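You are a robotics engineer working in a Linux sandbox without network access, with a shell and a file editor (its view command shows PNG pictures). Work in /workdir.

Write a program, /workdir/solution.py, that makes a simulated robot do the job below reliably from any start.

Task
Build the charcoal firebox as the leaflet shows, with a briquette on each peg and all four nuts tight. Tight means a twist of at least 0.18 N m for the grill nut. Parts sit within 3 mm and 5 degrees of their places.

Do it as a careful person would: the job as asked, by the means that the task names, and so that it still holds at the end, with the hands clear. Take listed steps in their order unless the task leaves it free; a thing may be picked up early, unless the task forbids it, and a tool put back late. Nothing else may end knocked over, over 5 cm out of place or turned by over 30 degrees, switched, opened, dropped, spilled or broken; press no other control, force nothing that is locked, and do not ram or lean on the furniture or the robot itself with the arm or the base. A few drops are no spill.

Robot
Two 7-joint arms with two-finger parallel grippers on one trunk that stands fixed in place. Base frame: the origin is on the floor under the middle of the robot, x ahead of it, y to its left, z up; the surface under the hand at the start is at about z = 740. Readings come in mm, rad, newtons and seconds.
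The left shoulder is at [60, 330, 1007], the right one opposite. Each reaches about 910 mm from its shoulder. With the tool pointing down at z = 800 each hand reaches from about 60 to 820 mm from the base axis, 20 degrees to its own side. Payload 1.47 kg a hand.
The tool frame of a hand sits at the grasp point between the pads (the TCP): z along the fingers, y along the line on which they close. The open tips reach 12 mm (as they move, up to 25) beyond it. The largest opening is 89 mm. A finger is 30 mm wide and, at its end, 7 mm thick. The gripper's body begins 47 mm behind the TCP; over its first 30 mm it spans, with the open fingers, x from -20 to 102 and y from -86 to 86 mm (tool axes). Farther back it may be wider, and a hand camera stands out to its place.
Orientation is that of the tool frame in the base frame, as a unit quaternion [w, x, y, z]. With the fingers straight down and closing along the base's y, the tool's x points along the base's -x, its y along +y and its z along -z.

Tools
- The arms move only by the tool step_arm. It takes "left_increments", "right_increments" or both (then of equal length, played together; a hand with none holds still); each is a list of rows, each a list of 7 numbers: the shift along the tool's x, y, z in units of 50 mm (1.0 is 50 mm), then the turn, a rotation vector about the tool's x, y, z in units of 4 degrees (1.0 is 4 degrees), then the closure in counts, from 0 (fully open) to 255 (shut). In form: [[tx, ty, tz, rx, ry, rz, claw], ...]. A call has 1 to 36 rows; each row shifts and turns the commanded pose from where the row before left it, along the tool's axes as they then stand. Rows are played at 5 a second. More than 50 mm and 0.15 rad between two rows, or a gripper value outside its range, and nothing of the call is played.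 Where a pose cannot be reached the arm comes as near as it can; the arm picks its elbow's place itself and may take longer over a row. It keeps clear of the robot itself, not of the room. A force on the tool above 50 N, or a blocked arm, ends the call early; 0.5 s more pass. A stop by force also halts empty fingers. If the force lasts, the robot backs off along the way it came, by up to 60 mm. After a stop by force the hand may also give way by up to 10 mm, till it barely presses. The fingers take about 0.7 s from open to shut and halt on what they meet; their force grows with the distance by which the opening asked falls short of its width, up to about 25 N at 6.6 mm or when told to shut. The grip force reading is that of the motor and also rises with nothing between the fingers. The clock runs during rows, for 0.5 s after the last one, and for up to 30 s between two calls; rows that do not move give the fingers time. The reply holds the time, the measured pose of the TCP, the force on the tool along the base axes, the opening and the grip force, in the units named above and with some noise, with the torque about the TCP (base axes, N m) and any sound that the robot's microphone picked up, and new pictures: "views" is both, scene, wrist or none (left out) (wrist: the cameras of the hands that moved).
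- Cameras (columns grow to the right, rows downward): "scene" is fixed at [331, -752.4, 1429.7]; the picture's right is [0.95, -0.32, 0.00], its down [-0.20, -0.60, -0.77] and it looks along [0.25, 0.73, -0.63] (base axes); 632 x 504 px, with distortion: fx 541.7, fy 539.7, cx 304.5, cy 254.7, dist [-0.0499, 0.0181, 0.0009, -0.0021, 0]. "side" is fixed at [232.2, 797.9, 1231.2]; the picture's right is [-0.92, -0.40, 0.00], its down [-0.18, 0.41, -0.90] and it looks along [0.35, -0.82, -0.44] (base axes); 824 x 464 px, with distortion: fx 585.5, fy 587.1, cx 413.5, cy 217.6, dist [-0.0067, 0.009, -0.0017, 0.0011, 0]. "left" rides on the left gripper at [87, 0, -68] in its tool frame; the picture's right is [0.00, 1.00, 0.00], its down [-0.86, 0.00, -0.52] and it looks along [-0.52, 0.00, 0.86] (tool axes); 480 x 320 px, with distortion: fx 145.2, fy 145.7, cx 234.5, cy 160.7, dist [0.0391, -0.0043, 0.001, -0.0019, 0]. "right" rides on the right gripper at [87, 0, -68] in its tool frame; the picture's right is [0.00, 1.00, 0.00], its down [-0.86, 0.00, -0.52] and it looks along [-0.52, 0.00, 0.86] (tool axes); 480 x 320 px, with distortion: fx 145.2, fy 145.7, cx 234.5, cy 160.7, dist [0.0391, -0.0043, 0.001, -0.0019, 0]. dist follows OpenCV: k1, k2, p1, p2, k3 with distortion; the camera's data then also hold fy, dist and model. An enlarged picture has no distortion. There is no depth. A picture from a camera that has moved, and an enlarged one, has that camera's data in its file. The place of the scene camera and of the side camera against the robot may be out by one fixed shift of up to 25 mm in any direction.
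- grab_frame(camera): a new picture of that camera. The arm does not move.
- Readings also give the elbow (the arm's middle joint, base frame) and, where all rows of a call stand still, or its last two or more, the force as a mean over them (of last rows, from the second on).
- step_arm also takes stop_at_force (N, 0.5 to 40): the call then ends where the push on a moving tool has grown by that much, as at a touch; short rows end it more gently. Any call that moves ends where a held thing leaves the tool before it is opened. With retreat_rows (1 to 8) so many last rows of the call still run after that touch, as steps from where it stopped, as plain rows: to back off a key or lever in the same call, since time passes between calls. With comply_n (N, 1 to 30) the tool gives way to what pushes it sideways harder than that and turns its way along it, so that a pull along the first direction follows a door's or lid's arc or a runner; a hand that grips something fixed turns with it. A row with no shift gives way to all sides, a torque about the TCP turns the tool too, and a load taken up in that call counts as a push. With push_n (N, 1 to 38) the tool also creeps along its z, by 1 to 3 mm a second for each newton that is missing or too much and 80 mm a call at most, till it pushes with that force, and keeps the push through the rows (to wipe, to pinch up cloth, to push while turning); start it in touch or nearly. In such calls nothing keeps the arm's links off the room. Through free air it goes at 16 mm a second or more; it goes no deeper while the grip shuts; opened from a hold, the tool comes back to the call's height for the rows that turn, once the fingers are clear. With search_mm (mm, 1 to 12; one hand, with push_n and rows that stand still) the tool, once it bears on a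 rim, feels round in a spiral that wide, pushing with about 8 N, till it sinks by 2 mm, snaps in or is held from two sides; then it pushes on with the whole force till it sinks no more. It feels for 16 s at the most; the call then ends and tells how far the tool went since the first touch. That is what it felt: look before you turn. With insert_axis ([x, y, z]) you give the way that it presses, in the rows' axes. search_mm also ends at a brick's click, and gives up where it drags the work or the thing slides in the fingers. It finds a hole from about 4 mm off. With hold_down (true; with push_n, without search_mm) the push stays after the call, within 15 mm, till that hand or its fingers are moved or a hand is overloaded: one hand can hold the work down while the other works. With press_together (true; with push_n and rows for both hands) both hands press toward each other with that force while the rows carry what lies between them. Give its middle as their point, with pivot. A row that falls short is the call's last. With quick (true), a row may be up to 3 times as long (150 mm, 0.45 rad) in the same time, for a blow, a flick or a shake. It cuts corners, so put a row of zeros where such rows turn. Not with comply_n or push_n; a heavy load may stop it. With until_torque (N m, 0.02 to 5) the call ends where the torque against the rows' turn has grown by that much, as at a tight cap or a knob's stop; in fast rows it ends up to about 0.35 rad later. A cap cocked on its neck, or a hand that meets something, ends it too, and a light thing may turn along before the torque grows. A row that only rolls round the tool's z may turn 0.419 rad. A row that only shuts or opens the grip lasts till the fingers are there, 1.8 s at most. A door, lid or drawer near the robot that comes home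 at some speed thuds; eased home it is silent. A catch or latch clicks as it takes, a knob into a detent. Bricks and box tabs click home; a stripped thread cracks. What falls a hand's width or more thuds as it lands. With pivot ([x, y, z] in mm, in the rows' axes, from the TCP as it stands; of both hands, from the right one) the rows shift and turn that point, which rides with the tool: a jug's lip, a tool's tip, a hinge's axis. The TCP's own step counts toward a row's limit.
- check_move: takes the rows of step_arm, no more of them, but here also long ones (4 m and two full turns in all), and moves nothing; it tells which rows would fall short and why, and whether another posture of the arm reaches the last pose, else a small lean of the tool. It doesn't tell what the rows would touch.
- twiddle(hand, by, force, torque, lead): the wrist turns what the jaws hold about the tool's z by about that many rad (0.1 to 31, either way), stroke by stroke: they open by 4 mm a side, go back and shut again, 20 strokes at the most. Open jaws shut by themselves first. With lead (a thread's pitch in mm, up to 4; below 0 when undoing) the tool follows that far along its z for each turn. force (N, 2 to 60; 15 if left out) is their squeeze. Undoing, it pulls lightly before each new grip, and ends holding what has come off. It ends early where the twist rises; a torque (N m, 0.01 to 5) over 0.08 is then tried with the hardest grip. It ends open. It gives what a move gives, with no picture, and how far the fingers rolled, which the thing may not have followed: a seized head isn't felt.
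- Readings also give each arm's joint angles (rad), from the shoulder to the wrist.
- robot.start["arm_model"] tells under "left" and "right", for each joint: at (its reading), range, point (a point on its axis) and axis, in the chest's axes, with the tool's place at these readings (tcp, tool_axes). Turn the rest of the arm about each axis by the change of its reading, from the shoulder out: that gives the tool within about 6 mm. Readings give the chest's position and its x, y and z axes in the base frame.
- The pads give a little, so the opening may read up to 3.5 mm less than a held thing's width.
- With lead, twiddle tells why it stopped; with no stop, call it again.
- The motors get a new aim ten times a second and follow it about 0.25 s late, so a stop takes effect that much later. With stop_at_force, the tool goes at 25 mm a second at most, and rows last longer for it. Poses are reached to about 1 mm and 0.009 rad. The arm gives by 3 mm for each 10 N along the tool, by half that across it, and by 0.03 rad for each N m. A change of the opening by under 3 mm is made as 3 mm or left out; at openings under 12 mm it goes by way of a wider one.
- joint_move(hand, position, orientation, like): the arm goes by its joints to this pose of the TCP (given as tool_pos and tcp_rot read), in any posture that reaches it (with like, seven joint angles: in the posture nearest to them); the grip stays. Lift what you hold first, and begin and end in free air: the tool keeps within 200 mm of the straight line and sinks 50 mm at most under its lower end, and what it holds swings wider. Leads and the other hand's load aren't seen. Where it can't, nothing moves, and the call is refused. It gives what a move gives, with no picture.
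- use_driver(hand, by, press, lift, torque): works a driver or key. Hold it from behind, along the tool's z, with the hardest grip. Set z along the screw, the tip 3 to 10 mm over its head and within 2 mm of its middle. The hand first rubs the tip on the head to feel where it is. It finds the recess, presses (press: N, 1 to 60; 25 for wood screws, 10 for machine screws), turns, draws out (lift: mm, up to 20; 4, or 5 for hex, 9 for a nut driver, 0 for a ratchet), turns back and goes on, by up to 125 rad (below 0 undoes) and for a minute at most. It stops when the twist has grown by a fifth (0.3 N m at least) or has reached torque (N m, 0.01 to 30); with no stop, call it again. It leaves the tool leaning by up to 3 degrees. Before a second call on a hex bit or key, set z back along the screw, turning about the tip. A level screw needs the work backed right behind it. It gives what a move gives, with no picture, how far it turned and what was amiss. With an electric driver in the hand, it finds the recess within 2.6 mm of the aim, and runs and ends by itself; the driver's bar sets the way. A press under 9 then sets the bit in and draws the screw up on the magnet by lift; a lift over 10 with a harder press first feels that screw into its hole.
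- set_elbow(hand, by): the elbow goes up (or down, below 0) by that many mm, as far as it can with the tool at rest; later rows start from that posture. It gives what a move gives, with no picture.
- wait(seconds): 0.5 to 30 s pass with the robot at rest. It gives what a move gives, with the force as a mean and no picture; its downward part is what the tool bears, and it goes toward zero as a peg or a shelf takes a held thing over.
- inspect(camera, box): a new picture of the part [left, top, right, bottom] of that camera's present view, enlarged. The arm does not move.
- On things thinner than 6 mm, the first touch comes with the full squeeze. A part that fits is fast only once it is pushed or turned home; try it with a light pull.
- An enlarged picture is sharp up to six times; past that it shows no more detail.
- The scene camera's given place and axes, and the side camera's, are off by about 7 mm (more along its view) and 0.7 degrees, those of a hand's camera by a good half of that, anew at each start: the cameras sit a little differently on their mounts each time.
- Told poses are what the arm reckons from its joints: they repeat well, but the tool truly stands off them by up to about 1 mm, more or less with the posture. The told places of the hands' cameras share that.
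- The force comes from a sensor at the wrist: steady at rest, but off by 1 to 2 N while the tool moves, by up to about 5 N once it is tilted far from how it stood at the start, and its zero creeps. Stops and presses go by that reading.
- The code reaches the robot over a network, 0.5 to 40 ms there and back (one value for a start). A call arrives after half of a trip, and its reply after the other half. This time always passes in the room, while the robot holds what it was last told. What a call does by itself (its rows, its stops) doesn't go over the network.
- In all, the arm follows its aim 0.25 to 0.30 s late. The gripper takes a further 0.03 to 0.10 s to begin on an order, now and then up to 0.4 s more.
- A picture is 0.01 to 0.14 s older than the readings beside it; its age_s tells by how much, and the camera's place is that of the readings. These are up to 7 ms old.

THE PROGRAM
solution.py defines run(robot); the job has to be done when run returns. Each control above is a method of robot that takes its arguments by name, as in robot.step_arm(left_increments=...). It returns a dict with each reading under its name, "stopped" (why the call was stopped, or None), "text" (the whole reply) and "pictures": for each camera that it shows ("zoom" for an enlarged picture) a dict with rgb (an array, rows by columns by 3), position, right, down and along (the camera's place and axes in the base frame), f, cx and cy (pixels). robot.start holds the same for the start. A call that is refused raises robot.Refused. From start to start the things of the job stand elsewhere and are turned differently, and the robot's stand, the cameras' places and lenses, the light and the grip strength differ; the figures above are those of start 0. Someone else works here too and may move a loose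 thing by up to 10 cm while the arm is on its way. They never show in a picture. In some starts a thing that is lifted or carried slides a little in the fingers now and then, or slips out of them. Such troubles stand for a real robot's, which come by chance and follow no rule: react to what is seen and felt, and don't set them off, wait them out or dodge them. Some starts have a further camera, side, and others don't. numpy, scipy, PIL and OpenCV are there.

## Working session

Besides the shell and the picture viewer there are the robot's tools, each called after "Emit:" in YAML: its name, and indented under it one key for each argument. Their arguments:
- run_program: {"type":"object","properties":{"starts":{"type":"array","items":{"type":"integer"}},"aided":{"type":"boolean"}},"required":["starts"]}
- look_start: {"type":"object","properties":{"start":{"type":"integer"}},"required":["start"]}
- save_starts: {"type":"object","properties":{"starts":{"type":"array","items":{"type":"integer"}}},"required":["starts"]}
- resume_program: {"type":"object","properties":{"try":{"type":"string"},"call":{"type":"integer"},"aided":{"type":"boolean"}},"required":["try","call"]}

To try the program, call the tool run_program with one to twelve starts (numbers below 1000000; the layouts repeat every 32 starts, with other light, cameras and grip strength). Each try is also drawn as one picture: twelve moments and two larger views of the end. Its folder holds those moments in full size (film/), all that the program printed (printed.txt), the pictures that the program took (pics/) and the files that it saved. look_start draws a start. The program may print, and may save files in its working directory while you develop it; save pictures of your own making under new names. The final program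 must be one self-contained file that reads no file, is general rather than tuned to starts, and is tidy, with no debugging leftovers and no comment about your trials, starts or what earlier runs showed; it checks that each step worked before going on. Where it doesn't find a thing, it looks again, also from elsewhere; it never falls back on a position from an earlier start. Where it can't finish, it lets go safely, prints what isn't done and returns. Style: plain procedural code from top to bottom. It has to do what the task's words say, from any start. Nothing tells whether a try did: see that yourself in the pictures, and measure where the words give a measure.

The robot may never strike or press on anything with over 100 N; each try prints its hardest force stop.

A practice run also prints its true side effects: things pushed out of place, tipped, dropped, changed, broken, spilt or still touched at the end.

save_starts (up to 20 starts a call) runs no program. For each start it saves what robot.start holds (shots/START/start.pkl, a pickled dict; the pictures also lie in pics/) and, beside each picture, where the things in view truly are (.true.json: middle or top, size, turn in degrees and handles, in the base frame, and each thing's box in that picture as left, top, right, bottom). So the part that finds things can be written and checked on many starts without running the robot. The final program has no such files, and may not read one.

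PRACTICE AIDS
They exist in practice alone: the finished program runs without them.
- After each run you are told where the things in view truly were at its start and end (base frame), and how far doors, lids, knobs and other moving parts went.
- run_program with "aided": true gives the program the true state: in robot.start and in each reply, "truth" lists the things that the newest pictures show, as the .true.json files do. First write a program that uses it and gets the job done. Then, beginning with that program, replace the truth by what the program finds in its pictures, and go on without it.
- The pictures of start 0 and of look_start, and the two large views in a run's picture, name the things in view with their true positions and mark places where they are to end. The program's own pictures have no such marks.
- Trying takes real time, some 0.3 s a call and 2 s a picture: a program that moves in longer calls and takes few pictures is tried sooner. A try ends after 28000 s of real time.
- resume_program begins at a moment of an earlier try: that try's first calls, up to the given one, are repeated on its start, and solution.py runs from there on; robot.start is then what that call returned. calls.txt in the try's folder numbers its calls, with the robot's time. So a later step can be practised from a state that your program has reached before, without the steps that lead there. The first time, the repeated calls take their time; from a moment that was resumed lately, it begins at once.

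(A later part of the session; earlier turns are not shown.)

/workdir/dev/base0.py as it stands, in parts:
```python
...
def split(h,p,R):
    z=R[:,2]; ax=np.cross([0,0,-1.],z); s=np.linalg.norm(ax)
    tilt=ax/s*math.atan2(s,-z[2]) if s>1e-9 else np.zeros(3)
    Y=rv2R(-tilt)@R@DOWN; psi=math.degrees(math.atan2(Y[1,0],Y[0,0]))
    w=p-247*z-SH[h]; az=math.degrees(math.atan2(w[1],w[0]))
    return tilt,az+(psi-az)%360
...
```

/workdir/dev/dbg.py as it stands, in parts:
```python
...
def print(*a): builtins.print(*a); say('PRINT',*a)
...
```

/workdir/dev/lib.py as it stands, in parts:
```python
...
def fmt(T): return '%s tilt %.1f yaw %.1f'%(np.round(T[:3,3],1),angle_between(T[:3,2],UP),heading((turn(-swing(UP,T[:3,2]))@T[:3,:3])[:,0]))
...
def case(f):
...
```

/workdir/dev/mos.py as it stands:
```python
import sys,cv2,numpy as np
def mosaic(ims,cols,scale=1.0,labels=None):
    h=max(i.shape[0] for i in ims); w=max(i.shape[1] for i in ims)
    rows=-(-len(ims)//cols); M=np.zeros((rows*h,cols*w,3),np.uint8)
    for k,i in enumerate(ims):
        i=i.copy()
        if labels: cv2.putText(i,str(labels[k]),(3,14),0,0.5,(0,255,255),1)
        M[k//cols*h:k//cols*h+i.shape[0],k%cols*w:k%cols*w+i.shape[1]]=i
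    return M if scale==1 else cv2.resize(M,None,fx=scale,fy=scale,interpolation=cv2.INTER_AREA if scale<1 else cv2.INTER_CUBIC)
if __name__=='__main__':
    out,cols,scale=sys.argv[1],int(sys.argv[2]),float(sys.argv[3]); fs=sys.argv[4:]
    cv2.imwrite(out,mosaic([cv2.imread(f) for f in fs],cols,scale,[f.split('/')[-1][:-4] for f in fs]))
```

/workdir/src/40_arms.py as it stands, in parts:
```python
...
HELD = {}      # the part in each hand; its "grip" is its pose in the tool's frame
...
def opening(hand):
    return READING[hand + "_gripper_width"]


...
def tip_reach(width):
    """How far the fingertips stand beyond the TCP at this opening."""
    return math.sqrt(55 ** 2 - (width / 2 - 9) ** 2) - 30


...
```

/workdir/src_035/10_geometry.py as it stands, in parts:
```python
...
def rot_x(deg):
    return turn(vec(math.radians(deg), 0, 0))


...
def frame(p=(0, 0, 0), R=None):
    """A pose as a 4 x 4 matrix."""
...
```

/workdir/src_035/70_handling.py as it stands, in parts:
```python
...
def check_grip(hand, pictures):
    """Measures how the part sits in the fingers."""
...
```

```bash
cd /workdir/dev && python - <<'E'
from lib import *
import lib
lib.say=lambda *a:None
for f in sorted(glob.glob('/workdir/runs/035_start11[3-8]/case_*check_grip.pkl')):
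    if 'start117' not in f and not any(k in f for k in ()): 
        pass
    import os
    n=int(f.split('case_')[1][:4])
    L=open(os.path.dirname(f)+'/log.txt').read().split('\n')
    a=[int(l.split()[0]) for l in L if 'STEP 15' in l][0]; b=([int(l.split()[0]) for l in L if 'STEP 16' in l]+[1280])[0]
    if a<n<b:
        case(f)
        for h,p in HELD.items(): print(f[14:40],h,fmt(frame(R=rot_x(180))@p['grip']),opening(h),round(tip_reach(opening(h)),1))
E
cd ..; sed -n '/^1273/,/^1277/p' runs/035_start117/log.txt | cut -c1-200; ls runs/035_start117/pics | tail -3; ls runs/035_start117/v127* runs/035_start117/v128*; cp runs/035_start117/v1271_grip.jpg pics/a.jpg; python -c "
import cv2,numpy as np
a=cv2.imread('runs/035_start117/v1271_grip.jpg'); b=cv2.imread('runs/035_start117/film.png')[600:,660:1260]
cv2.imwrite('pics/a.png',np.hstack([cv2.resize(a,(600,400)),b]))"
```

```text
035_start113/case_0622_che right [  0.  -0. -21.] tilt 0.0 yaw 180.0 42.8 23.6
035_start113/case_0628_che right [ -0.3   0.3 -20.6] tilt 0.1 yaw 179.9 42.8 23.6
035_start114/case_0576_che right [  0.  -0. -21.] tilt 0.0 yaw 180.0 42.8 23.6
035_start114/case_0582_che right [  0.4  -0.  -21.6] tilt 0.3 yaw -179.9 42.8 23.6
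035_start115/case_0582_che right [ -0.5  -0.  -21. ] tilt 12.0 yaw 180.0 42.8 23.6
035_start115/case_0588_che right [ -0.3   0.3 -21.3] tilt 11.7 yaw -179.8 42.8 23.6
035_start116/case_0745_che right [  0.  -0. -21.] tilt 0.0 yaw 180.0 42.8 23.6
035_start116/case_0751_che right [ -0.1   0.  -20.7] tilt 0.6 yaw 179.9 42.8 23.6
035_start117/case_1220_che right [ -0.5  -0.  -21. ] tilt 12.0 yaw 180.0 42.8 23.6
035_start117/case_1226_che right [ -0.9  -0.5 -21. ] tilt 11.9 yaw 180.0 42.8 23.6
035_start117/case_1241_che right [ -1.   -0.4 -21.3] tilt 12.1 yaw -179.9 43.2 23.5
035_start117/case_1259_che right [ -0.9   0.  -21. ] tilt 17.3 yaw 179.9 43.2 23.5
035_start117/case_1268_che right [ -1.2  -0.4 -20.6] tilt 17.9 yaw 179.8 43.2 23.5
035_start117/case_1271_che right [ -1.3  -0.2 -20.6] tilt 18.0 yaw 179.9 43.2 23.5
035_start118/case_0760_che right [ -0.5  -0.  -21. ] tilt 12.0 yaw 180.0 42.9 23.6
035_start118/case_0766_che right [ -0.2  -0.5 -21.1] tilt 11.8 yaw 179.9 42.9 23.6
1273 2043.7 feel right stopped in row 3 (right hand): the force on the tool changed by as much as was asked; the commanded pose now lies on the row's line, as far along as the tool got [-0.5  0.4  2.1
1275 2045.8 STATE advance grill
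1280 2055.8 there grill 0.11 0.42
1280 2055.8 refit grill [0.11, 0.11, 0.11, 0.11] [ 4.4 -3.7 -3.5] [ 408.9 -183.4  744.8] tilt 1.3 yaw -110.5
1280 2055.8 PRINT Looking again, as the grill is not where it was.
1287 2065.3 look around grill [ 404.46 -179.61  750.84]
1287 2065.3 find grill 0.25 0.51 [253.2  23.6 740.1] tilt 0.0 yaw 94.8
1287 2065.3 there grill 0.25 0.41
1287 2065.3 find grill 0.25 0.64 [ 250.4 -235.   740.2] tilt 0.0 yaw 92.0
1287 2065.3 there grill 0.25 0.39
1287 2065.3 find grill 0.25 0.08 [ 230.8 -392.3  740.1] tilt 0.0 yaw 90.0
1287 2065.3 find grill 0.15 0.1 [ 382.7 -388.5  740.1] tilt 0.0 yaw 84.0
1287 2065.3 find grill 0.22 0.67 [323.3  78.9 740.1] tilt 0.0 yaw 89.0
1287 2065.3 there grill 0.22 0.39
1287 2065.3 find grill 0.23 0.45 [ 403.6 -177.3  740. ] tilt 0.0 yaw 89.7
1287 2065.3 there grill 0.23 0.42
1299 2085.7 look everywhere grill
1299 2085.7 refine firebox [(0.57, 0.0), (0.57, 0.3), (0.57, 0.4), (0.57, 0.3), (0.56, 0.6), (0.25, 56.2), (0.23, 64.7), (0.27, 51.7), (0.26, 60.9)]
1299 2085.7 firebox 0.57 [538.8 120.6 740.4] tilt 0.1 yaw -110.9 [0.5 0.1]
1299 2085.7 refine rack [(0.72, 0.0), (0.72, 0.0), (0.72, 0.0), (0.5, 2.3)]
1299 2085.7 board rack 0.72 [0.2 0. ]
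1299 2085.7 refine board [(0.55, 0.0), (0.55, 0.0), (0.34, 3.1), (0.41, 2.1)]
1299 2085.7 board board 0.55 [0.5 0.1]
1299 2085.7 there nut 0.69 0.42
1299 2085.7 refit nut [0.69, 0.69, 0.69, 0.68, 0.69] [-0.9 -0.4  0.2] [567.3 503.9 741.4] tilt 0.5 yaw 1.5
1299 2085.7 there nut 0.73 0.42
1299 2085.7 refit nut [0.72, 0.72, 0.72, 0.73, 0.73] [-1.1 -0.1  0.7] [499.9 422.6 740.4] tilt 1.9 yaw -0.9
1299 2085.7 there nut 0.76 0.42
1299 2085.7 refit nut [0.72, 0.74, 0.74, 0.76, 0.74] [-1.6  0.1 -0. ] [482.2 505.3 737. ] tilt 0.0 yaw -0.2
1299 2085.7 there nut 0.68 0.42
1299 2085.7 refit nut [0.68, 0.67, 0.68, 0.67, 0.67] [-0.   0.3  1. ] [374.  -29.4 741.4] tilt 2.8 yaw -0.2
1299 2085.7 near slide 0.22 [627.  396.7 747.8] tilt 2.1 yaw -88.3
1299 2085.7 near slide 0.26 [626.9 396.8 748. ] tilt 2.0 yaw 91.6
1299 2085.7 refine grill [(0.41, 0.0), (0.39, 3.0)]
1299 2085.7 there grill 0.41 0.51
1299 2085.7 find grill 0.21 0.56 [ 777.6 -602.7  740.1] tilt 0.0 yaw 98.5
1299 2085.7 there grill 0.21 0.4
1299 2085.7 find grill 0.24 0.49 [ 477.7 -608.3  740.1] tilt 0.0 yaw 86.3
1299 2085.7 there grill 0.24 0.41
1299 2085.7 find grill 0.19 0.36 [ 717.  -273.   747.7] tilt 0.0 yaw 92.4
1299 2085.7 there grill 0.19 0.43
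1299 2085.7 find grill 0.21 0.36 [ 463.  -268.5  740.1] tilt 0.0 yaw 99.8
1299 2085.7 there grill 0.21 0.43
1299 2085.7 find grill 0.19 0.17 [ 718.1 -118.5  759.5] tilt 0.0 yaw -0.2
1299 2085.7 find grill 0.22 0.58 [ 432.6 -207.   740.1] tilt 0.0 yaw 87.0
1299 2085.7 there grill 0.22 0.4
1303 2116.0 TEXT right hand out of reach, approached as far as the arm can: row 1
1303 2116.0 elbow right [0.396, -0.391, 0.461, 2.327, -0.045, 0.979, 0.866]
1312 2122.7 look everywhere grill
1312 2122.7 refine firebox [(0.58, 0.0), (0.58, 0.3), (0.58, 0.3), (0.58, 0.3), (0.59, 0.3), (0.27, 35.9), (0.28, 28.9), (0.35, 407.0), (0.32, 408.6)]
1312 2122.7 firebox 0.58 [538.6 120.8 740.5] tilt 0.0 yaw -110.9 [0.3 0.1]
1312 2122.7 refine rack [(0.72, 0.0), (0.72, 0.0), (0.43, 2.8), (0.72, 0.1)]
1312 2122.7 board rack 0.72 [0.7 0. ]
1312 2122.7 refine board [(0.55, 0.0), (0.55, 0.0), (0.38, 1.0), (0.37, 2.9)]
1312 2122.7 board board 0.55 [0.5 0.1]
1312 2122.7 there nut 0.76 0.42
1312 2122.7 refit nut [0.76, 0.74, 0.76, 0.74, 0.74] [-0.5  0.4 -1. ] [566.5 504.1 740.4] tilt 3.7 yaw 4.0
1312 2122.7 there nut 0.71 0.42
1312 2122.7 refit nut [0.71, 0.69, 0.71, 0.69, 0.71] [-0.3  0.7 -0.8] [499.3 423.3 739.6] tilt 1.4 yaw 0.1
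1312 2122.7 there nut 0.68 0.42
1312 2122.7 refit nut [0.68, 0.67, 0.68, 0.68, 0.68] [-0.6  0.1  2.6] [481.5 505.5 739.6] tilt 0.8 yaw 1.2
1312 2122.7 there nut 0.74 0.42
1312 2122.7 refit nut [0.73, 0.74, 0.74, 0.73, 0.73] [ 0.1  0.3 -1.5] [374.1 -29.2 739.8] tilt 2.8 yaw 0.7
1312 2122.7 near slide 0.26 [627.2 396.6 747.9] tilt 2.1 yaw -88.5
1312 2122.7 near slide 0.25 [627.3 396.6 748. ] tilt 0.1 yaw 91.6
1312 2122.7 find grill 0.18 0.15 [ 677.2 -477.5  740.1] tilt 0.0 yaw 83.7
1312 2122.7 find grill 0.18 0.37 [ 384.1 -481.1  740.1] tilt 0.0 yaw 89.8
1312 2122.7 there grill 0.18 0.43
1312 2122.7 find grill 0.31 0.14 [238.8 686.3 740.1] tilt 0.0 yaw 89.5
1312 2122.7 find grill 0.23 0.13 [ 267.3 -473.9  740.1] tilt 0.0 yaw 88.4
1312 2122.7 find grill 0.15 0.04 [ 645.8 -233.1  747.7] tilt 0.0 yaw 95.4
1312 2122.7 find grill 0.21 0.37 [ 363.  -156.2  740.1] tilt 0.0 yaw 88.0
1312 2122.7 there grill 0.21 0.43
1319 2149.1 TEXT left hand out of reach, approached as far as the arm can: row 1
1319 2149.1 elbow left [0.63, 0.157, -0.792, 1.665, 0.171, 1.091, -0.201]
1325 2153.7 look everywhere grill
1325 2153.7 refine firebox [(0.61, 0.0), (0.61, 0.3), (0.61, 0.3), (0.61, 0.3), (0.58, 0.7), (0.28, 48.8), (0.29, 48.7), (0.29, 56.7), (0.28, 53.9)]
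1325 2153.7 firebox 0.61 [538.5 120.9 740.5] tilt 0.1 yaw -111.0 [0.2 0.1]
1325 2153.7 refine rack [(0.74, 0.0), (0.74, 0.0), (0.74, 0.0), (0.74, 0.0)]
1325 2153.7 board rack 0.74 [0.6 0. ]
1325 2153.7 refine board [(0.62, 0.0), (0.62, 0.0), (0.61, 0.1), (0.48, 1.2)]
1325 2153.7 board board 0.62 [0.8 0. ]
1325 2153.7 there nut 0.69 0.42
1325 2153.7 refit nut [0.69, 0.68, 0.69, 0.68, 0.68] [-0.4  0.8 -1.7] [566.1 505.2 738.7] tilt 3.5 yaw 3.1
1325 2153.7 there nut 0.73 0.42
1325 2153.7 refit nut [0.73, 0.71, 0.73, 0.72, 0.73] [0.  0.3 0.6] [499.9 423.7 740.2] tilt 3.9 yaw 0.3
1325 2153.7 there nut 0.74 0.42
1325 2153.7 refit nut [0.69, 0.71, 0.73, 0.69, 0.74] [0.1 1.4 1.2] [482.7 508.2 741. ] tilt 15.1 yaw 2.4
1325 2153.7 there nut 0.63 0.42
1325 2153.7 refit nut [0.63, 0.58, 0.6, 0.6, 0.63] [-1.2 -1.5  2.3] [371.9 -32.7 742.5] tilt 18.2 yaw 2.8
1325 2153.7 near slide 0.24 [627.  396.3 747.9] tilt 1.8 yaw -88.4
1325 2153.7 near slide 0.26 [626.9 396.3 747.9] tilt 2.0 yaw 91.7
1325 2153.7 refine grill [(0.39, 0.0), (0.41, 6.3)]
1325 2153.7 there grill 0.39 0.53
1325 2153.7 find grill 0.21 0.22 [ 724.2 -364.5  747.5] tilt 0.0 yaw 96.2
1325 2153.7 find grill 0.21 0.48 [ 686.  -338.4  747.5] tilt 0.0 yaw 89.2
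1325 2153.7 there grill 0.21 0.41
1325 2153.7 find grill 0.29 0.07 [239.8 579.8 740.1] tilt 0.0 yaw 87.8
1325 2153.7 find grill 0.23 0.34 [ 463.6 -352.2  740.1] tilt 0.0 yaw 90.2
1325 2153.7 find grill 0.33 0.1 [243.5 698.2 748.7] tilt 7.0 yaw 90.8
1325 2153.7 find grill 0.24 0.54 [ 403.3 -189.5  740.2] tilt 0.0 yaw 89.5
1325 2153.7 there grill 0.24 0.41
1325 2153.7 STATE advance grill
1329 2178.0 TEXT left hand out of reach, approached as far as the arm can: row 1
1329 2178.0 elbow left [0.012, -0.616, -0.367, 2.4, -0.133, 1.061, -0.271]
1330 2179.3 TEXT right hand out of reach, approached as far as the arm can: row 1
1330 2179.3 elbow right [0.038, -0.408, 0.541, 2.218, 0.066, 1.042, 0.541]
1339 2186.8 look everywhere grill
1339 2186.8 refine firebox [(0.57, 0.0), (0.57, 0.3), (0.57, 0.3), (0.57, 0.3), (0.57, 0.4), (0.25, 65.5), (0.23, 65.3), (0.28, 53.3), (0.28, 53.1)]
1339 2186.8 firebox 0.57 [538.7 120.8 740.4] tilt 0.0 yaw -110.9 [0.2 0. ]
1339 2186.8 refine rack [(0.72, 0.0), (0.72, 0.0), (0.52, 2.0), (0.72, 0.0)]
1339 2186.8 board rack 0.72 [0.3 0. ]
1339 2186.8 refine board [(0.57, 0.0), (0.57, 0.0), (0.42, 1.8), (0.44, 1.2)]
1339 2186.8 board board 0.57 [0.6 0. ]
1339 2186.8 there nut 0.7 0.42
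1339 2186.8 refit nut [0.7, 0.7, 0.69, 0.7, 0.7] [ 0.1 -0.3  1.2] [566.6 504.8 739.9] tilt 0.0 yaw 3.1
1339 2186.8 there nut 0.73 0.42
1339 2186.8 refit nut [0.73, 0.72, 0.73, 0.72, 0.73] [-0.7  0.2 -0.3] [498.8 423.8 739.9] tilt 0.0 yaw -0.9
1339 2186.8 there nut 0.75 0.42
1339 2186.8 refit nut [0.74, 0.72, 0.74, 0.72, 0.75] [-1.2 -0.4 -0.7] [480.4 506.4 740. ] tilt 0.0 yaw 0.0
1339 2186.8 there nut 0.69 0.42
1339 2186.8 refit nut [0.69, 0.61, 0.69, 0.61, 0.69] [ 0.8  1.2 -1.9] [373.8 -29.6 740.2] tilt 1.8 yaw 0.4
1339 2186.8 near slide 0.24 [626.9 396.6 747.9] tilt 2.1 yaw -88.4
1339 2186.8 near slide 0.26 [627.  396.7 748. ] tilt 2.1 yaw 91.6
1339 2186.8 refine grill [(0.41, 0.0), (0.39, 3.0)]
1339 2186.8 there grill 0.41 0.56
1339 2186.8 find grill 0.22 0.29 [ 752.5 -565.7  740.1] tilt 0.0 yaw 92.4
1339 2186.8 find grill 0.25 0.5 [ 478.5 -603.7  749.4] tilt 7.0 yaw 83.9
1339 2186.8 there grill 0.25 0.41
1339 2186.8 find grill 0.2 0.22 [ 771.5 -320.2  747.6] tilt 0.0 yaw 91.1
1339 2186.8 find grill 0.22 0.23 [ 493.1 -272.   747.5] tilt 0.0 yaw 88.9
1339 2186.8 find grill 0.17 0.23 [ 714.3 -172.7  747.6] tilt 0.0 yaw -0.9
1343 2208.2 TEXT left hand out of reach, approached as far as the arm can: row 1
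1343 2208.2 elbow left [-0.579, -0.66, -0.129, 2.559, 0.115, 1.025, -0.742]
1344 2209.7 TEXT right hand out of reach, approached as far as the arm can: row 1
1344 2209.7 elbow right [0.316, -0.407, 0.532, 2.325, -0.005, 0.981, 0.833]
1353 2217.9 look everywhere grill
1353 2217.9 refine firebox [(0.59, 0.0), (0.59, 0.3), (0.59, 0.3), (0.59, 0.3), (0.59, 0.3), (0.27, 36.4), (0.28, 28.8), (0.38, 403.5), (0.35, 405.1)]
1353 2217.9 firebox 0.59 [538.9 120.4 740.5] tilt 0.0 yaw -110.9 [0.4 0. ]
1353 2217.9 refine rack [(0.71, 0.0), (0.71, 0.0), (0.71, 0.0), (0.45, 2.8)]
1353 2217.9 board rack 0.71 [0.6 0. ]
1353 2217.9 refine board [(0.54, 0.0), (0.54, 0.0), (0.37, 0.8), (0.37, 3.0)]
1353 2217.9 board board 0.54 [0.5 0. ]
1353 2217.9 there nut 0.76 0.42
1353 2217.9 refit nut [0.76, 0.75, 0.76, 0.75, 0.76] [ 0.3 -0.6  0.4] [566.6 504.  740.3] tilt 3.1 yaw 3.7
1353 2217.9 there nut 0.72 0.42
1353 2217.9 refit nut [0.72, 0.71, 0.71, 0.71, 0.71] [ 0.8 -0.8 -1.1] [499.5 423.1 738.8] tilt 1.0 yaw 0.9
1353 2217.9 there nut 0.72 0.42
1353 2217.9 refit nut [0.72, 0.67, 0.71, 0.65, 0.71] [ 2.9 -1.  -4.5] [484.6 504.9 735.7] tilt 11.3 yaw 0.0
1353 2217.9 there nut 0.75 0.42
1353 2217.9 refit nut [0.75, 0.75, 0.74, 0.75, 0.74] [ 0.5  0.2 -3. ] [374.3 -29.4 737.2] tilt 1.8 yaw 0.9
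1353 2217.9 near slide 0.31 [627.1 396.5 747.8] tilt 2.5 yaw -88.7
1353 2217.9 near slide 0.29 [627.  396.5 747.9] tilt 2.3 yaw 91.2
1353 2217.9 find grill 0.19 0.31 [ 676.9 -479.2  740.1] tilt 0.0 yaw 90.2
1353 2217.9 find grill 0.18 0.34 [ 423.2 -476.9  740.1] tilt 0.0 yaw 96.5
1353 2217.9 find grill 0.28 0.11 [227.7 639.4 740.1] tilt 0.0 yaw 84.3
1353 2217.9 find grill 0.24 0.13 [ 263.9 -482.6  740.1] tilt 0.0 yaw 92.1
1353 2217.9 find grill 0.15 0.12 [ 645.9 -206.1  747.6] tilt 0.0 yaw 178.4
1365 2244.9 look everywhere grill
1365 2244.9 refine firebox [(0.6, 0.0), (0.6, 0.3), (0.54, 1.4), (0.6, 0.3), (0.6, 0.3), (0.29, 46.9), (0.27, 51.6), (0.28, 48.2), (0.27, 36.3)]
1365 2244.9 firebox 0.6 [538.6 120.6 740.5] tilt 0.1 yaw -110.9 [0.3 0. ]
1365 2244.9 refine rack [(0.73, 0.0), (0.73, 0.0), (0.73, 0.0), (0.73, 0.0)]
1365 2244.9 board rack 0.73 [0.8 0. ]
1365 2244.9 refine board [(0.65, 0.0), (0.65, 0.0), (0.65, 0.1), (0.49, 0.9)]
1365 2244.9 board board 0.65 [0.5 0. ]
1365 2244.9 there nut 0.69 0.42
1365 2244.9 refit nut [0.69, 0.68, 0.69, 0.68, 0.68] [ 0.1  0.2 -0.3] [566.7 504.5 740. ] tilt 2.8 yaw 3.5
1365 2244.9 there nut 0.72 0.42
1365 2244.9 refit nut [0.72, 0.71, 0.72, 0.7, 0.71] [ 0.4 -0.4  2.9] [500.4 422.8 741.7] tilt 3.9 yaw 1.5
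1365 2244.9 there nut 0.77 0.42
1365 2244.9 refit nut [0.77, 0.7, 0.76, 0.69, 0.74] [-0.   2.7 -3.5] [484.3 509.3 732.2] tilt 13.2 yaw 1.7
1365 2244.9 there nut 0.6 0.42
1365 2244.9 refit nut [0.6, 0.59, 0.6, 0.57, 0.6] [-0.8 -0.5  3.6] [373.4 -30.1 740.9] tilt 2.4 yaw -0.4
1365 2244.9 near slide 0.22 [626.7 396.5 747.7] tilt 1.7 yaw -88.4
1365 2244.9 near slide 0.26 [626.6 396.3 747.7] tilt 2.0 yaw 91.7
1365 2244.9 refine grill [(0.42, 0.0), (0.41, 4.7)]
1365 2244.9 there grill 0.42 0.51
1365 2244.9 find grill 0.24 0.27 [ 722.7 -358.3  747.5] tilt 0.0 yaw 95.9
1365 2244.9 find grill 0.29 0.56 [ 232.5 -193.5  749.4] tilt 7.0 yaw 95.6
1365 2244.9 there grill 0.29 0.4
1365 2244.9 find grill 0.19 0.27 [ 686.3 -253.5  747.7] tilt 0.0 yaw -0.7
1365 2244.9 find grill 0.2 0.34 [ 462.2 -356.1  740.1] tilt 0.0 yaw 84.3
1365 2244.9 find grill 0.34 0.11 [225.6 520.2 748.7] tilt 7.0 yaw 90.0
1365 2244.9 STATE advance grill
1369 2272.3 TEXT right hand out of reach, approached as far as the arm can: row 1
1369 2272.3 elbow right [0.517, -0.354, 0.136, 2.225, -0.141, 1.045, 0.709]
1378 2279.8 look everywhere grill
1378 2279.8 refine firebox [(0.57, 0.0), (0.57, 0.4), (0.54, 0.9), (0.57, 0.4), (0.56, 0.6), (0.24, 67.5), (0.23, 67.2), (0.27, 52.8), (0.27, 52.4)]
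1378 2279.8 firebox 0.57 [538.8 120.8 740.5] tilt 0.1 yaw -110.9 [0.3 0. ]
1378 2279.8 refine rack [(0.72, 0.0), (0.72, 0.0), (0.65, 0.7), (0.72, 0.1)]
1378 2279.8 board rack 0.72 [0.7 0.1]
1378 2279.8 refine board [(0.52, 0.0), (0.52, 0.0), (0.45, 1.6), (0.43, 2.8)]
1378 2279.8 board board 0.52 [0.7 0.1]
1378 2279.8 there nut 0.69 0.42
1378 2279.8 refit nut [0.69, 0.69, 0.69, 0.69, 0.69] [0.  0.2 0.1] [567.1 504.5 740. ] tilt 0.0 yaw 2.2
1378 2279.8 there nut 0.73 0.42
1378 2279.8 refit nut [0.72, 0.71, 0.72, 0.71, 0.73] [-0.8  0.5 -1.3] [499.2 423.1 740.4] tilt 0.9 yaw 0.7
1378 2279.8 there nut 0.73 0.42
1378 2279.8 refit nut [0.73, 0.72, 0.73, 0.72, 0.73] [-1.3 -1.6  1. ] [482.5 507.2 733.1] tilt 7.5 yaw 2.0
1378 2279.8 there nut 0.67 0.42
1378 2279.8 refit nut [0.67, 0.67, 0.67, 0.67, 0.67] [ 0.4  0.4 -0.8] [373.9 -29.5 740.1] tilt 1.7 yaw 0.2
1378 2279.8 near slide 0.22 [627.  396.4 748. ] tilt 2.0 yaw -88.3
1378 2279.8 near slide 0.26 [627.1 396.4 747.9] tilt 2.3 yaw 91.8
1378 2279.8 refine grill [(0.41, 0.0), (0.38, 3.1)]
1378 2279.8 there grill 0.41 0.54
< truncated lines 222-981 >
....4 -510.1  829.4] tilt 0.0 yaw 87.2
1745 3153.2 there grill 0.38 0.37
1745 3153.2 STATE advance grill
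1749 3176.9 there grill 0.22 0.42
1749 3176.9 refit grill [0.22, 0.22, 0.21, 0.21] [ 2.7 -3.8  0. ] [ 242.1 -513.9  829.4] tilt 0.0 yaw 87.0
1749 3176.9 PRINT Looking again, as the grill is not where it was.
1750 3179.3 TEXT right hand out of reach, approached as far as the arm can: row 1
1750 3179.3 elbow right [0.333, -0.691, 0.049, 2.707, -0.524, 1.569, 1.998]
1751 3182.2 STOPPED step_arm stopped in row 12 (right hand): the arm was blocked (upper arm on something outside); the commanded pose is now the measured one
1751 3182.2 TEXT right hand out of reach, approached as far as the arm can: row 12 (row 12: the arm would meet the robot's body; short by 10.0 mm and 0.087 rad) / the right upper arm leant on somethin
1751 3182.2 PRINT Trying again, as a hand was stopped on its way (stopped in row 12 (right hand): the arm was blocked (upper arm on something outside); the commanded pose is now the measured one).
1751 3182.2 STATE advance grill
1752 3185.2 TEXT the right upper arm leant on something, up to 5 N
1763 3192.0 look everywhere grill
1763 3192.0 refine firebox [(0.58, 0.0), (0.58, 0.4), (0.55, 0.7), (0.58, 0.5), (0.57, 0.5), (0.24, 71.7), (0.24, 61.6), (0.27, 52.5), (0.29, 50.6)]
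1763 3192.0 firebox 0.58 [538.7 120.9 740.5] tilt 0.0 yaw -110.9 [0.4 0. ]
1763 3192.0 refine rack [(0.15, 0.0), (0.22, 29.4), (0.24, 29.6), (0.22, 29.8)]
1763 3192.0 refine board [(0.0, 0.0), (0.0, 63.6), (0.0, 63.6), (0.0, 63.6)]
1763 3192.0 there nut 0.74 0.42
1763 3192.0 refit nut [0.74, 0.59, 0.73, 0.59, 0.51] [ 5.6  2.  -1.6] [571.8 506.4 731. ] tilt 10.3 yaw 5.2
1763 3192.0 there nut 0.73 0.42
1763 3192.0 refit nut [0.73, 0.72, 0.73, 0.72, 0.47] [ 0.3  0.7 -0.9] [481.4 506.1 739.6] tilt 2.5 yaw 3.8
1763 3192.0 there nut 0.68 0.42
1763 3192.0 refit nut [0.67, 0.67, 0.67, 0.68, 0.25] [-0.8 -0.2  0.1] [373.5 -29.9 738. ] tilt 1.0 yaw -4.0
1763 3192.0 there nut 0.72 0.42
1763 3192.0 refit nut [0.72, 0.71, 0.72, 0.72, 0.47] [-0.5  0.1  1.2] [499.2 423.  740.8] tilt 2.6 yaw 1.8
1763 3192.0 near slide 0.09 [696.7 369.3 743.1] tilt 0.1 yaw -88.5
1763 3192.0 near slide 0.1 [696.7 369.3 743.1] tilt 0.1 yaw 91.5
1763 3192.0 refine grill [(0.42, 0.0), (0.39, 3.1)]
1763 3192.0 there grill 0.42 0.56
1763 3192.0 find grill 0.26 0.87 [ 736.9 -589.2  829.3] tilt 0.0 yaw 95.9
1763 3192.0 there grill 0.26 0.37
1763 3192.0 find grill 0.27 0.9 [ 459.4 -589.1  829.4] tilt 0.0 yaw 96.9
1763 3192.0 there grill 0.27 0.36
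1763 3192.0 find grill 0.2 0.27 [ 752.2 -293.2  829.4] tilt 0.0 yaw 92.9
1763 3192.0 find grill 0.21 0.37 [ 489.  -291.5  829.3] tilt 0.0 yaw 91.1
1763 3192.0 there grill 0.21 0.43
1763 3192.0 find grill 0.2 0.24 [ 706.1 -131.3  830.9] tilt 0.8 yaw 177.0
1767 3214.8 TEXT left hand out of reach, approached as far as the arm can: row 1
1767 3214.8 elbow left [-0.38, -0.686, -0.302, 2.562, -0.026, 1.019, -0.627]
1776 3221.5 look everywhere grill
1776 3221.5 refine firebox [(0.59, 0.0), (0.59, 0.4), (0.59, 0.4), (0.59, 0.4), (0.26, 46.3), (0.26, 38.4), (0.28, 28.6), (0.34, 407.0), (0.34, 408.2)]
1776 3221.5 firebox 0.59 [538.6 120.6 740.6] tilt 0.0 yaw -110.9 [0.4 0. ]
1776 3221.5 refine rack [(0.12, 0.0), (0.2, 26.6), (0.16, 29.9), (0.17, 26.4)]
1776 3221.5 refine board [(0.0, 0.0), (0.0, 63.6), (0.0, 63.6), (0.0, 63.6)]
1776 3221.5 there nut 0.76 0.42
1776 3221.5 refit nut [0.76, 0.62, 0.76, 0.61, 0.47] [-6.1 -2.1  0.8] [563.2 503.9 731.9] tilt 9.6 yaw 4.8
1776 3221.5 there nut 0.73 0.42
1776 3221.5 refit nut [0.69, 0.67, 0.73, 0.66, 0.3] [ 0.9 -0.6 -2.2] [483.3 504.7 737.4] tilt 9.9 yaw 3.1
1776 3221.5 there nut 0.75 0.42
1776 3221.5 refit nut [0.74, 0.75, 0.74, 0.75, 0.48] [ 0.4  0.1 -1.5] [373.9 -29.8 736.5] tilt 1.0 yaw -3.8
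1776 3221.5 there nut 0.71 0.42
1776 3221.5 refit nut [0.71, 0.7, 0.71, 0.7, 0.26] [ 0.1 -0.1 -2. ] [499.1 423.1 738.8] tilt 1.3 yaw 1.6
1776 3221.5 near slide 0.08 [696.6 369.3 743.1] tilt 2.4 yaw -88.5
1776 3221.5 near slide 0.07 [696.4 369.3 743.1] tilt 0.1 yaw 91.5
1776 3221.5 find grill 0.25 0.16 [ 658.9 -464.8  829.3] tilt 0.0 yaw 91.2
1776 3221.5 find grill 0.22 0.3 [ 381.9 -503.8  829.4] tilt 0.0 yaw 91.4
1776 3221.5 find grill 0.42 0.96 [233.5 666.7 838.7] tilt 7.0 yaw 93.5
1776 3221.5 there grill 0.42 0.35
1776 3221.5 find grill 0.23 0.34 [ 640.7 -237.7  837.7] tilt 7.0 yaw 89.0
1776 3221.5 find grill 0.39 0.8 [ 240.  -509.3  829.4] tilt 0.0 yaw 86.9
1776 3221.5 there grill 0.39 0.37
1776 3221.5 STATE advance grill
1780 3242.9 there grill 0.23 0.42
1780 3242.9 refit grill [0.23, 0.22, 0.23, 0.22] [-0.3  4.6 -1.3] [233.2 671.2 837.4] tilt 8.8 yaw 93.9
1780 3242.9 PRINT Looking again, as the grill is not where it was.
1783 3249.8 TEXT left hand out of reach, approached as far as the arm can: row 1
1783 3249.8 elbow left [-1.384, -0.286, -0.216, 2.311, 0.241, 1.127, -1.698]
1787 3252.6 look around grill [233.51 667.01 841.14]
1787 3252.6 find grill 0.27 0.69 [200.8 668.6 829.4] tilt 0.0 yaw 80.8
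1787 3252.6 there grill 0.27 0.39
1787 3252.6 find grill 0.27 0.54 [210.1 594.4 829.4] tilt 0.0 yaw 93.2
1787 3252.6 there grill 0.27 0.41
1787 3252.6 find grill 0.29 0.68 [216.8 754.4 829.5] tilt 0.0 yaw 95.6
1787 3252.6 there grill 0.29 0.39
1787 3252.6 find grill 0.24 0.2 [261.7 466.7 829.4] tilt 0.0 yaw 90.4
1787 3252.6 find grill 0.3 0.65 [191.7 666.4 829.4] tilt 0.0 yaw 81.0
1787 3252.6 there grill 0.3 0.39
1794 3267.3 TEXT left hand out of reach, approached as far as the arm can: row 1
1794 3267.3 elbow left [-0.759, 0.312, 0.649, 1.557, -0.164, 1.061, -0.103]
1798 3270.9 TEXT left hand out of reach, approached as far as the arm can: row 1
1798 3270.9 elbow left [-0.035, 0.304, 0.363, 1.518, -0.211, 1.075, 0.379]
1801 3273.1 look everywhere grill
1801 3273.1 refine firebox [(0.56, 0.0), (0.54, 0.7), (0.56, 0.5), (0.56, 0.6), (0.56, 0.6), (0.24, 56.0), (0.24, 55.6), (0.27, 53.4), (0.27, 53.2)]
1801 3273.1 firebox 0.56 [538.8 120.6 740.6] tilt 0.0 yaw -110.9 [0.2 0. ]
1801 3273.1 refine rack [(0.14, 0.0), (0.21, 28.9), (0.22, 28.3), (0.21, 29.4)]
1801 3273.1 refine board [(0.0, 0.0), (0.0, 63.6), (0.0, 63.6), (0.0, 63.6)]
1801 3273.1 there nut 0.74 0.42
1801 3273.1 refit nut [0.74, 0.6, 0.71, 0.56, 0.54] [7.2 0.6 2.6] [572.9 504.8 734.5] tilt 10.5 yaw 4.3
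1801 3273.1 there nut 0.75 0.42
1801 3273.1 refit nut [0.75, 0.73, 0.75, 0.73, 0.45] [ 1.1 -0.5  0. ] [483.7 505.  737.4] tilt 3.3 yaw 3.1
1801 3273.1 there nut 0.67 0.42
1801 3273.1 refit nut [0.66, 0.67, 0.66, 0.56, 0.29] [ 0.1 -0.4  3.1] [373.9 -30.2 739.6] tilt 1.0 yaw -5.4
1801 3273.1 there nut 0.72 0.42
1801 3273.1 refit nut [0.72, 0.71, 0.72, 0.72, 0.46] [ 0.8 -0.6  0.1] [499.9 422.6 738.9] tilt 1.3 yaw 2.3
1801 3273.1 near slide 0.09 [696.8 369.3 743.1] tilt 2.3 yaw -88.5
1801 3273.1 near slide 0.09 [696.8 369.3 743.1] tilt 2.3 yaw 91.5
1801 3273.1 refine grill [(0.41, 0.0), (0.36, 5.5)]
1801 3273.1 there grill 0.41 0.5
1801 3273.1 find grill 0.28 0.86 [ 740.5 -588.9  829.4] tilt 0.0 yaw 96.4
1801 3273.1 there grill 0.28 0.37
1801 3273.1 find grill 0.27 0.88 [ 458.3 -587.9  829.4] tilt 0.0 yaw 96.4
1801 3273.1 there grill 0.27 0.36
1801 3273.1 find grill 0.21 0.3 [ 752.4 -291.4  829.3] tilt 0.0 yaw 93.0
1801 3273.1 find grill 0.21 0.19 [ 462.5 -288.5  829.4] tilt 0.0 yaw 80.2
1801 3273.1 find grill 0.19 0.2 [ 704.3 -129.4  829.4] tilt 0.0 yaw 174.7
1805 3291.7 TEXT right hand out of reach, approached as far as the arm can: row 1
1805 3291.7 elbow right [0.325, -0.403, 0.52, 2.325, -0.01, 0.983, 0.836]
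1814 3299.8 look everywhere grill
1814 3299.8 refine firebox [(0.59, 0.0), (0.59, 0.5), (0.58, 0.5), (0.59, 0.5), (0.25, 53.2), (0.29, 410.0), (0.35, 407.1), (0.29, 29.3), (0.27, 38.6)]
1814 3299.8 firebox 0.59 [538.7 120.6 740.6] tilt 0.0 yaw -110.8 [0.1 0.1]
1814 3299.8 refine rack [(0.15, 0.0), (0.19, 28.5), (0.17, 28.2), (0.16, 28.0)]
1814 3299.8 refine board [(0.0, 0.0), (0.0, 63.6), (0.0, 63.6), (0.0, 63.6)]
1814 3299.8 there nut 0.77 0.42
1814 3299.8 refit nut [0.77, 0.62, 0.77, 0.61, 0.51] [-6.2 -0.4  0.4] [564.3 503.9 734.8] tilt 9.4 yaw 5.1
1814 3299.8 there nut 0.69 0.42
1814 3299.8 refit nut [0.68, 0.68, 0.69, 0.64, 0.3] [-2.   0.5  3.1] [481.4 505.2 740.4] tilt 1.2 yaw 2.4
1814 3299.8 there nut 0.74 0.42
1814 3299.8 refit nut [0.74, 0.74, 0.73, 0.73, 0.52] [ 0.1  0.7 -3.5] [373.7 -29.3 736.1] tilt 3.8 yaw -5.4
1814 3299.8 there nut 0.72 0.42
1814 3299.8 refit nut [0.72, 0.72, 0.72, 0.71, 0.26] [-0.4  0.6  1.4] [499.5 423.2 740.2] tilt 1.3 yaw 3.1
1814 3299.8 near slide 0.1 [696.5 369.2 743.1] tilt 2.4 yaw -88.6
1814 3299.8 near slide 0.1 [696.3 369.2 743.1] tilt 2.4 yaw 91.5
1814 3299.8 find grill 0.19 0.31 [ 663.  -454.3  829.4] tilt 0.0 yaw 96.1
1814 3299.8 find grill 0.17 0.13 [ 381.8 -458.7  829.4] tilt 0.0 yaw 98.8
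1814 3299.8 find grill 0.36 0.97 [227.5 662.4 829.3] tilt 0.0 yaw 87.8
1814 3299.8 there grill 0.36 0.35
1814 3299.8 find grill 0.37 0.8 [ 241.6 -501.3  838.6] tilt 5.9 yaw 83.6
1814 3299.8 there grill 0.37 0.37
1814 3299.8 find grill 0.33 0.42 [237.9 418.9 829.3] tilt 0.0 yaw 87.7
1814 3299.8 there grill 0.33 0.42
1814 3299.8 find grill 0.47 0.56 [208.6 629.9 836.8] tilt 7.0 yaw 5.3
1814 3299.8 there grill 0.47 0.4
1814 3299.8 STATE advance grill
1818 3318.4 there grill 0.18 0.42
1818 3318.4 refit grill [0.17, 0.18, 0.17, 0.17] [ 2.6 -0.4 -3. ] [211.2 629.5 833.8] tilt 7.0 yaw 4.6
1818 3318.4 PRINT Looking again, as the grill is not where it was.
1819 3320.9 elbow left [-1.185, -0.504, -0.71, 2.503, 0.377, 1.274, -1.937]
1825 3325.6 look around grill [208.61 629.61 839.32]
1825 3325.6 find grill 0.27 0.15 [245.1 435.2 829.4] tilt 0.0 yaw 90.7
1825 3325.6 find grill 0.28 0.69 [204.7 650.7 829.4] tilt 0.0 yaw 95.5
1825 3325.6 there grill 0.28 0.39
1825 3325.6 find grill 0.27 0.81 [205.  725.2 829.4] tilt 0.0 yaw 81.1
1825 3325.6 there grill 0.27 0.37
1825 3325.6 find grill 0.25 0.36 [209.  571.2 829.3] tilt 0.0 yaw 96.2
1825 3325.6 there grill 0.25 0.43
1825 3325.6 find grill 0.29 0.75 [182.  790.7 829.3] tilt 0.0 yaw 95.9
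1825 3325.6 there grill 0.29 0.38
1825 3325.6 find grill 0.29 0.64 [184.6 632.6 829.3] tilt 0.0 yaw 92.9
1825 3325.6 there grill 0.29 0.39
1835 3343.9 TEXT left hand out of reach, approached as far as the arm can: row 1
1835 3343.9 elbow left [-0.141, 0.319, 0.497, 1.518, -0.274, 1.082, 0.41]
1838 3346.1 look everywhere grill
1838 3346.1 refine firebox [(0.57, 0.0), (0.57, 0.5), (0.57, 0.6), (0.57, 0.6), (0.57, 0.7), (0.23, 61.7), (0.23, 64.5), (0.29, 50.1), (0.28, 53.4)]
1838 3346.1 firebox 0.57 [538.9 120.5 740.6] tilt 0.0 yaw -110.9 [0.2 0.1]
1838 3346.1 refine rack [(0.14, 0.0), (0.22, 29.0), (0.22, 27.9), (0.22, 31.6)]
1838 3346.1 refine board [(0.0, 0.0), (0.0, 63.6), (0.0, 63.6), (0.0, 63.6)]
1838 3346.1 there nut 0.74 0.42
1838 3346.1 refit nut [0.74, 0.6, 0.73, 0.6, 0.53] [5.8 0.3 0.8] [572.6 504.6 735.6] tilt 11.1 yaw 5.4
1838 3346.1 there nut 0.76 0.42
1838 3346.1 refit nut [0.74, 0.74, 0.76, 0.76, 0.46] [ 1.5 -0.8 -0. ] [482.9 504.4 740.4] tilt 1.2 yaw 2.6
1838 3346.1 there nut 0.68 0.42
1838 3346.1 refit nut [0.68, 0.67, 0.67, 0.54, 0.29] [ 0.2 -0.2  5.4] [374.1 -29.5 741.5] tilt 2.4 yaw -4.6
1838 3346.1 there nut 0.72 0.42
1838 3346.1 refit nut [0.72, 0.71, 0.72, 0.72, 0.45] [ 0.3 -0.9 -0. ] [499.8 422.3 740.2] tilt 1.3 yaw 4.0
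1838 3346.1 near slide 0.15 [696.4 369.3 743.2] tilt 0.1 yaw -88.5
1838 3346.1 near slide 0.14 [696.5 369.3 743.1] tilt 0.1 yaw 91.5
1838 3346.1 refine grill [(0.41, 0.0), (0.39, 3.0)]
1838 3346.1 there grill 0.41 0.51
1838 3346.1 find grill 0.29 0.82 [ 740.7 -587.8  829.4] tilt 0.0 yaw 96.6
1838 3346.1 there grill 0.29 0.37
1838 3346.1 find grill 0.27 0.86 [ 459.  -585.7  829.4] tilt 0.0 yaw 97.7
1838 3346.1 there grill 0.27 0.37
1838 3346.1 find grill 0.21 0.33 [ 752.2 -291.2  829.3] tilt 0.0 yaw 92.6
1838 3346.1 find grill 0.23 0.36 [ 467.7 -290.1  829.3] tilt 0.0 yaw 92.4
1838 3346.1 there grill 0.23 0.43
1838 3346.1 find grill 0.2 0.24 [ 706.5 -129.4  829.4] tilt 0.0 yaw 177.9
1842 3369.0 TEXT right hand out of reach, approached as far as the arm can: row 1
1842 3369.0 elbow right [0.372, -0.394, 0.48, 2.327, -0.031, 0.983, 0.852]
1851 3377.1 look everywhere grill
1851 3377.1 refine firebox [(0.58, 0.0), (0.58, 0.5), (0.58, 0.5), (0.58, 0.5), (0.46, 1.6), (0.34, 405.1), (0.35, 406.4), (0.27, 38.7), (0.3, 28.5)]
1851 3377.1 firebox 0.58 [538.8 120.5 740.6] tilt 0.0 yaw -110.8 [0.1 0.1]
1851 3377.1 refine rack [(0.12, 0.0), (0.19, 26.1), (0.17, 25.4), (0.18, 20.8)]
1851 3377.1 refine board [(0.0, 0.0), (0.0, 63.6), (0.0, 63.6), (0.0, 63.6)]
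1851 3377.1 there nut 0.77 0.42
1851 3377.1 refit nut [0.77, 0.62, 0.77, 0.61, 0.51] [-6.1 -0.3 -1.2] [563.9 503.8 734.4] tilt 9.9 yaw 5.6
1851 3377.1 there nut 0.69 0.42
1851 3377.1 refit nut [0.69, 0.68, 0.68, 0.67, 0.26] [-0.1  0.6 -3.9] [483.1 505.  736.5] tilt 2.5 yaw 2.8
1851 3377.1 there nut 0.74 0.42
1851 3377.1 refit nut [0.73, 0.74, 0.7, 0.73, 0.48] [ 0.1  0.1 -3. ] [374.2 -29.4 738.5] tilt 2.4 yaw -3.4
1851 3377.1 there nut 0.71 0.42
1851 3377.1 refit nut [0.71, 0.71, 0.71, 0.71, 0.27] [-0.3  0.7 -0.7] [499.5 423.  739.5] tilt 1.5 yaw 3.3
1851 3377.1 near slide 0.09 [696.3 369.2 743.1] tilt 2.4 yaw -88.6
1851 3377.1 near slide 0.07 [696.3 369.3 743.1] tilt 2.4 yaw 91.4
1851 3377.1 find grill 0.23 0.41 [ 658.8 -457.2  829.4] tilt 0.0 yaw 90.9
1851 3377.1 there grill 0.23 0.42
1851 3377.1 find grill 0.23 0.38 [ 382.6 -503.6  831. ] tilt 1.3 yaw 92.0
1851 3377.1 there grill 0.23 0.42
1851 3377.1 find grill 0.34 0.97 [224.  691.9 829.4] tilt 0.0 yaw 86.4
1851 3377.1 there grill 0.34 0.35
1851 3377.1 find grill 0.38 0.8 [ 239.4 -510.1  829.4] tilt 0.0 yaw 86.0
1851 3377.1 there grill 0.38 0.37
1851 3377.1 find grill 0.19 0.22 [ 641.4 -194.7  829.4] tilt 0.0 yaw -0.7
1863 3402.2 look everywhere grill
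1863 3402.2 refine firebox [(0.57, 0.0), (0.57, 0.5), (0.57, 0.5), (0.57, 0.5), (0.57, 0.6), (0.25, 56.0), (0.24, 56.5), (0.28, 53.1), (0.29, 50.7)]
1863 3402.2 firebox 0.57 [538.7 120.8 740.5] tilt 0.0 yaw -110.9 [0.3 0.1]
1863 3402.2 refine rack [(0.14, 0.0), (0.23, 29.4), (0.23, 29.0), (0.2, 29.5)]
1863 3402.2 refine board [(0.0, 0.0), (0.0, 63.6), (0.0, 63.6), (0.0, 63.6)]
1863 3402.2 there nut 0.74 0.42
1863 3402.2 refit nut [0.74, 0.59, 0.73, 0.59, 0.54] [ 5.7  1.6 -3.3] [572.1 505.9 731.1] tilt 10.5 yaw 5.4
1863 3402.2 there nut 0.75 0.42
1863 3402.2 refit nut [0.74, 0.74, 0.75, 0.75, 0.45] [-0.9  0.6 -0. ] [482.1 505.6 736.5] tilt 2.5 yaw 4.1
1863 3402.2 there nut 0.69 0.42
1863 3402.2 refit nut [0.69, 0.68, 0.68, 0.69, 0.31] [-0.6  0.1  0.1] [373.5 -29.4 738.6] tilt 2.4 yaw -1.8
1863 3402.2 there nut 0.72 0.42
1863 3402.2 refit nut [0.72, 0.71, 0.72, 0.72, 0.48] [-0.7  0.5  0. ] [498.8 423.5 739.5] tilt 1.5 yaw 3.6
1863 3402.2 near slide 0.1 [696.8 369.3 743.1] tilt 0.1 yaw -88.5
1863 3402.2 near slide 0.11 [696.8 369.3 743.1] tilt 0.1 yaw 91.5
1865 3417.8 PRINT Not done: grill, nut, nut, nut, nut.
997_zoom.png
999_zoom.json
999_zoom.png
runs/035_start117/v1271_grip.jpg
runs/035_start117/v1280_refit.jpg
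```

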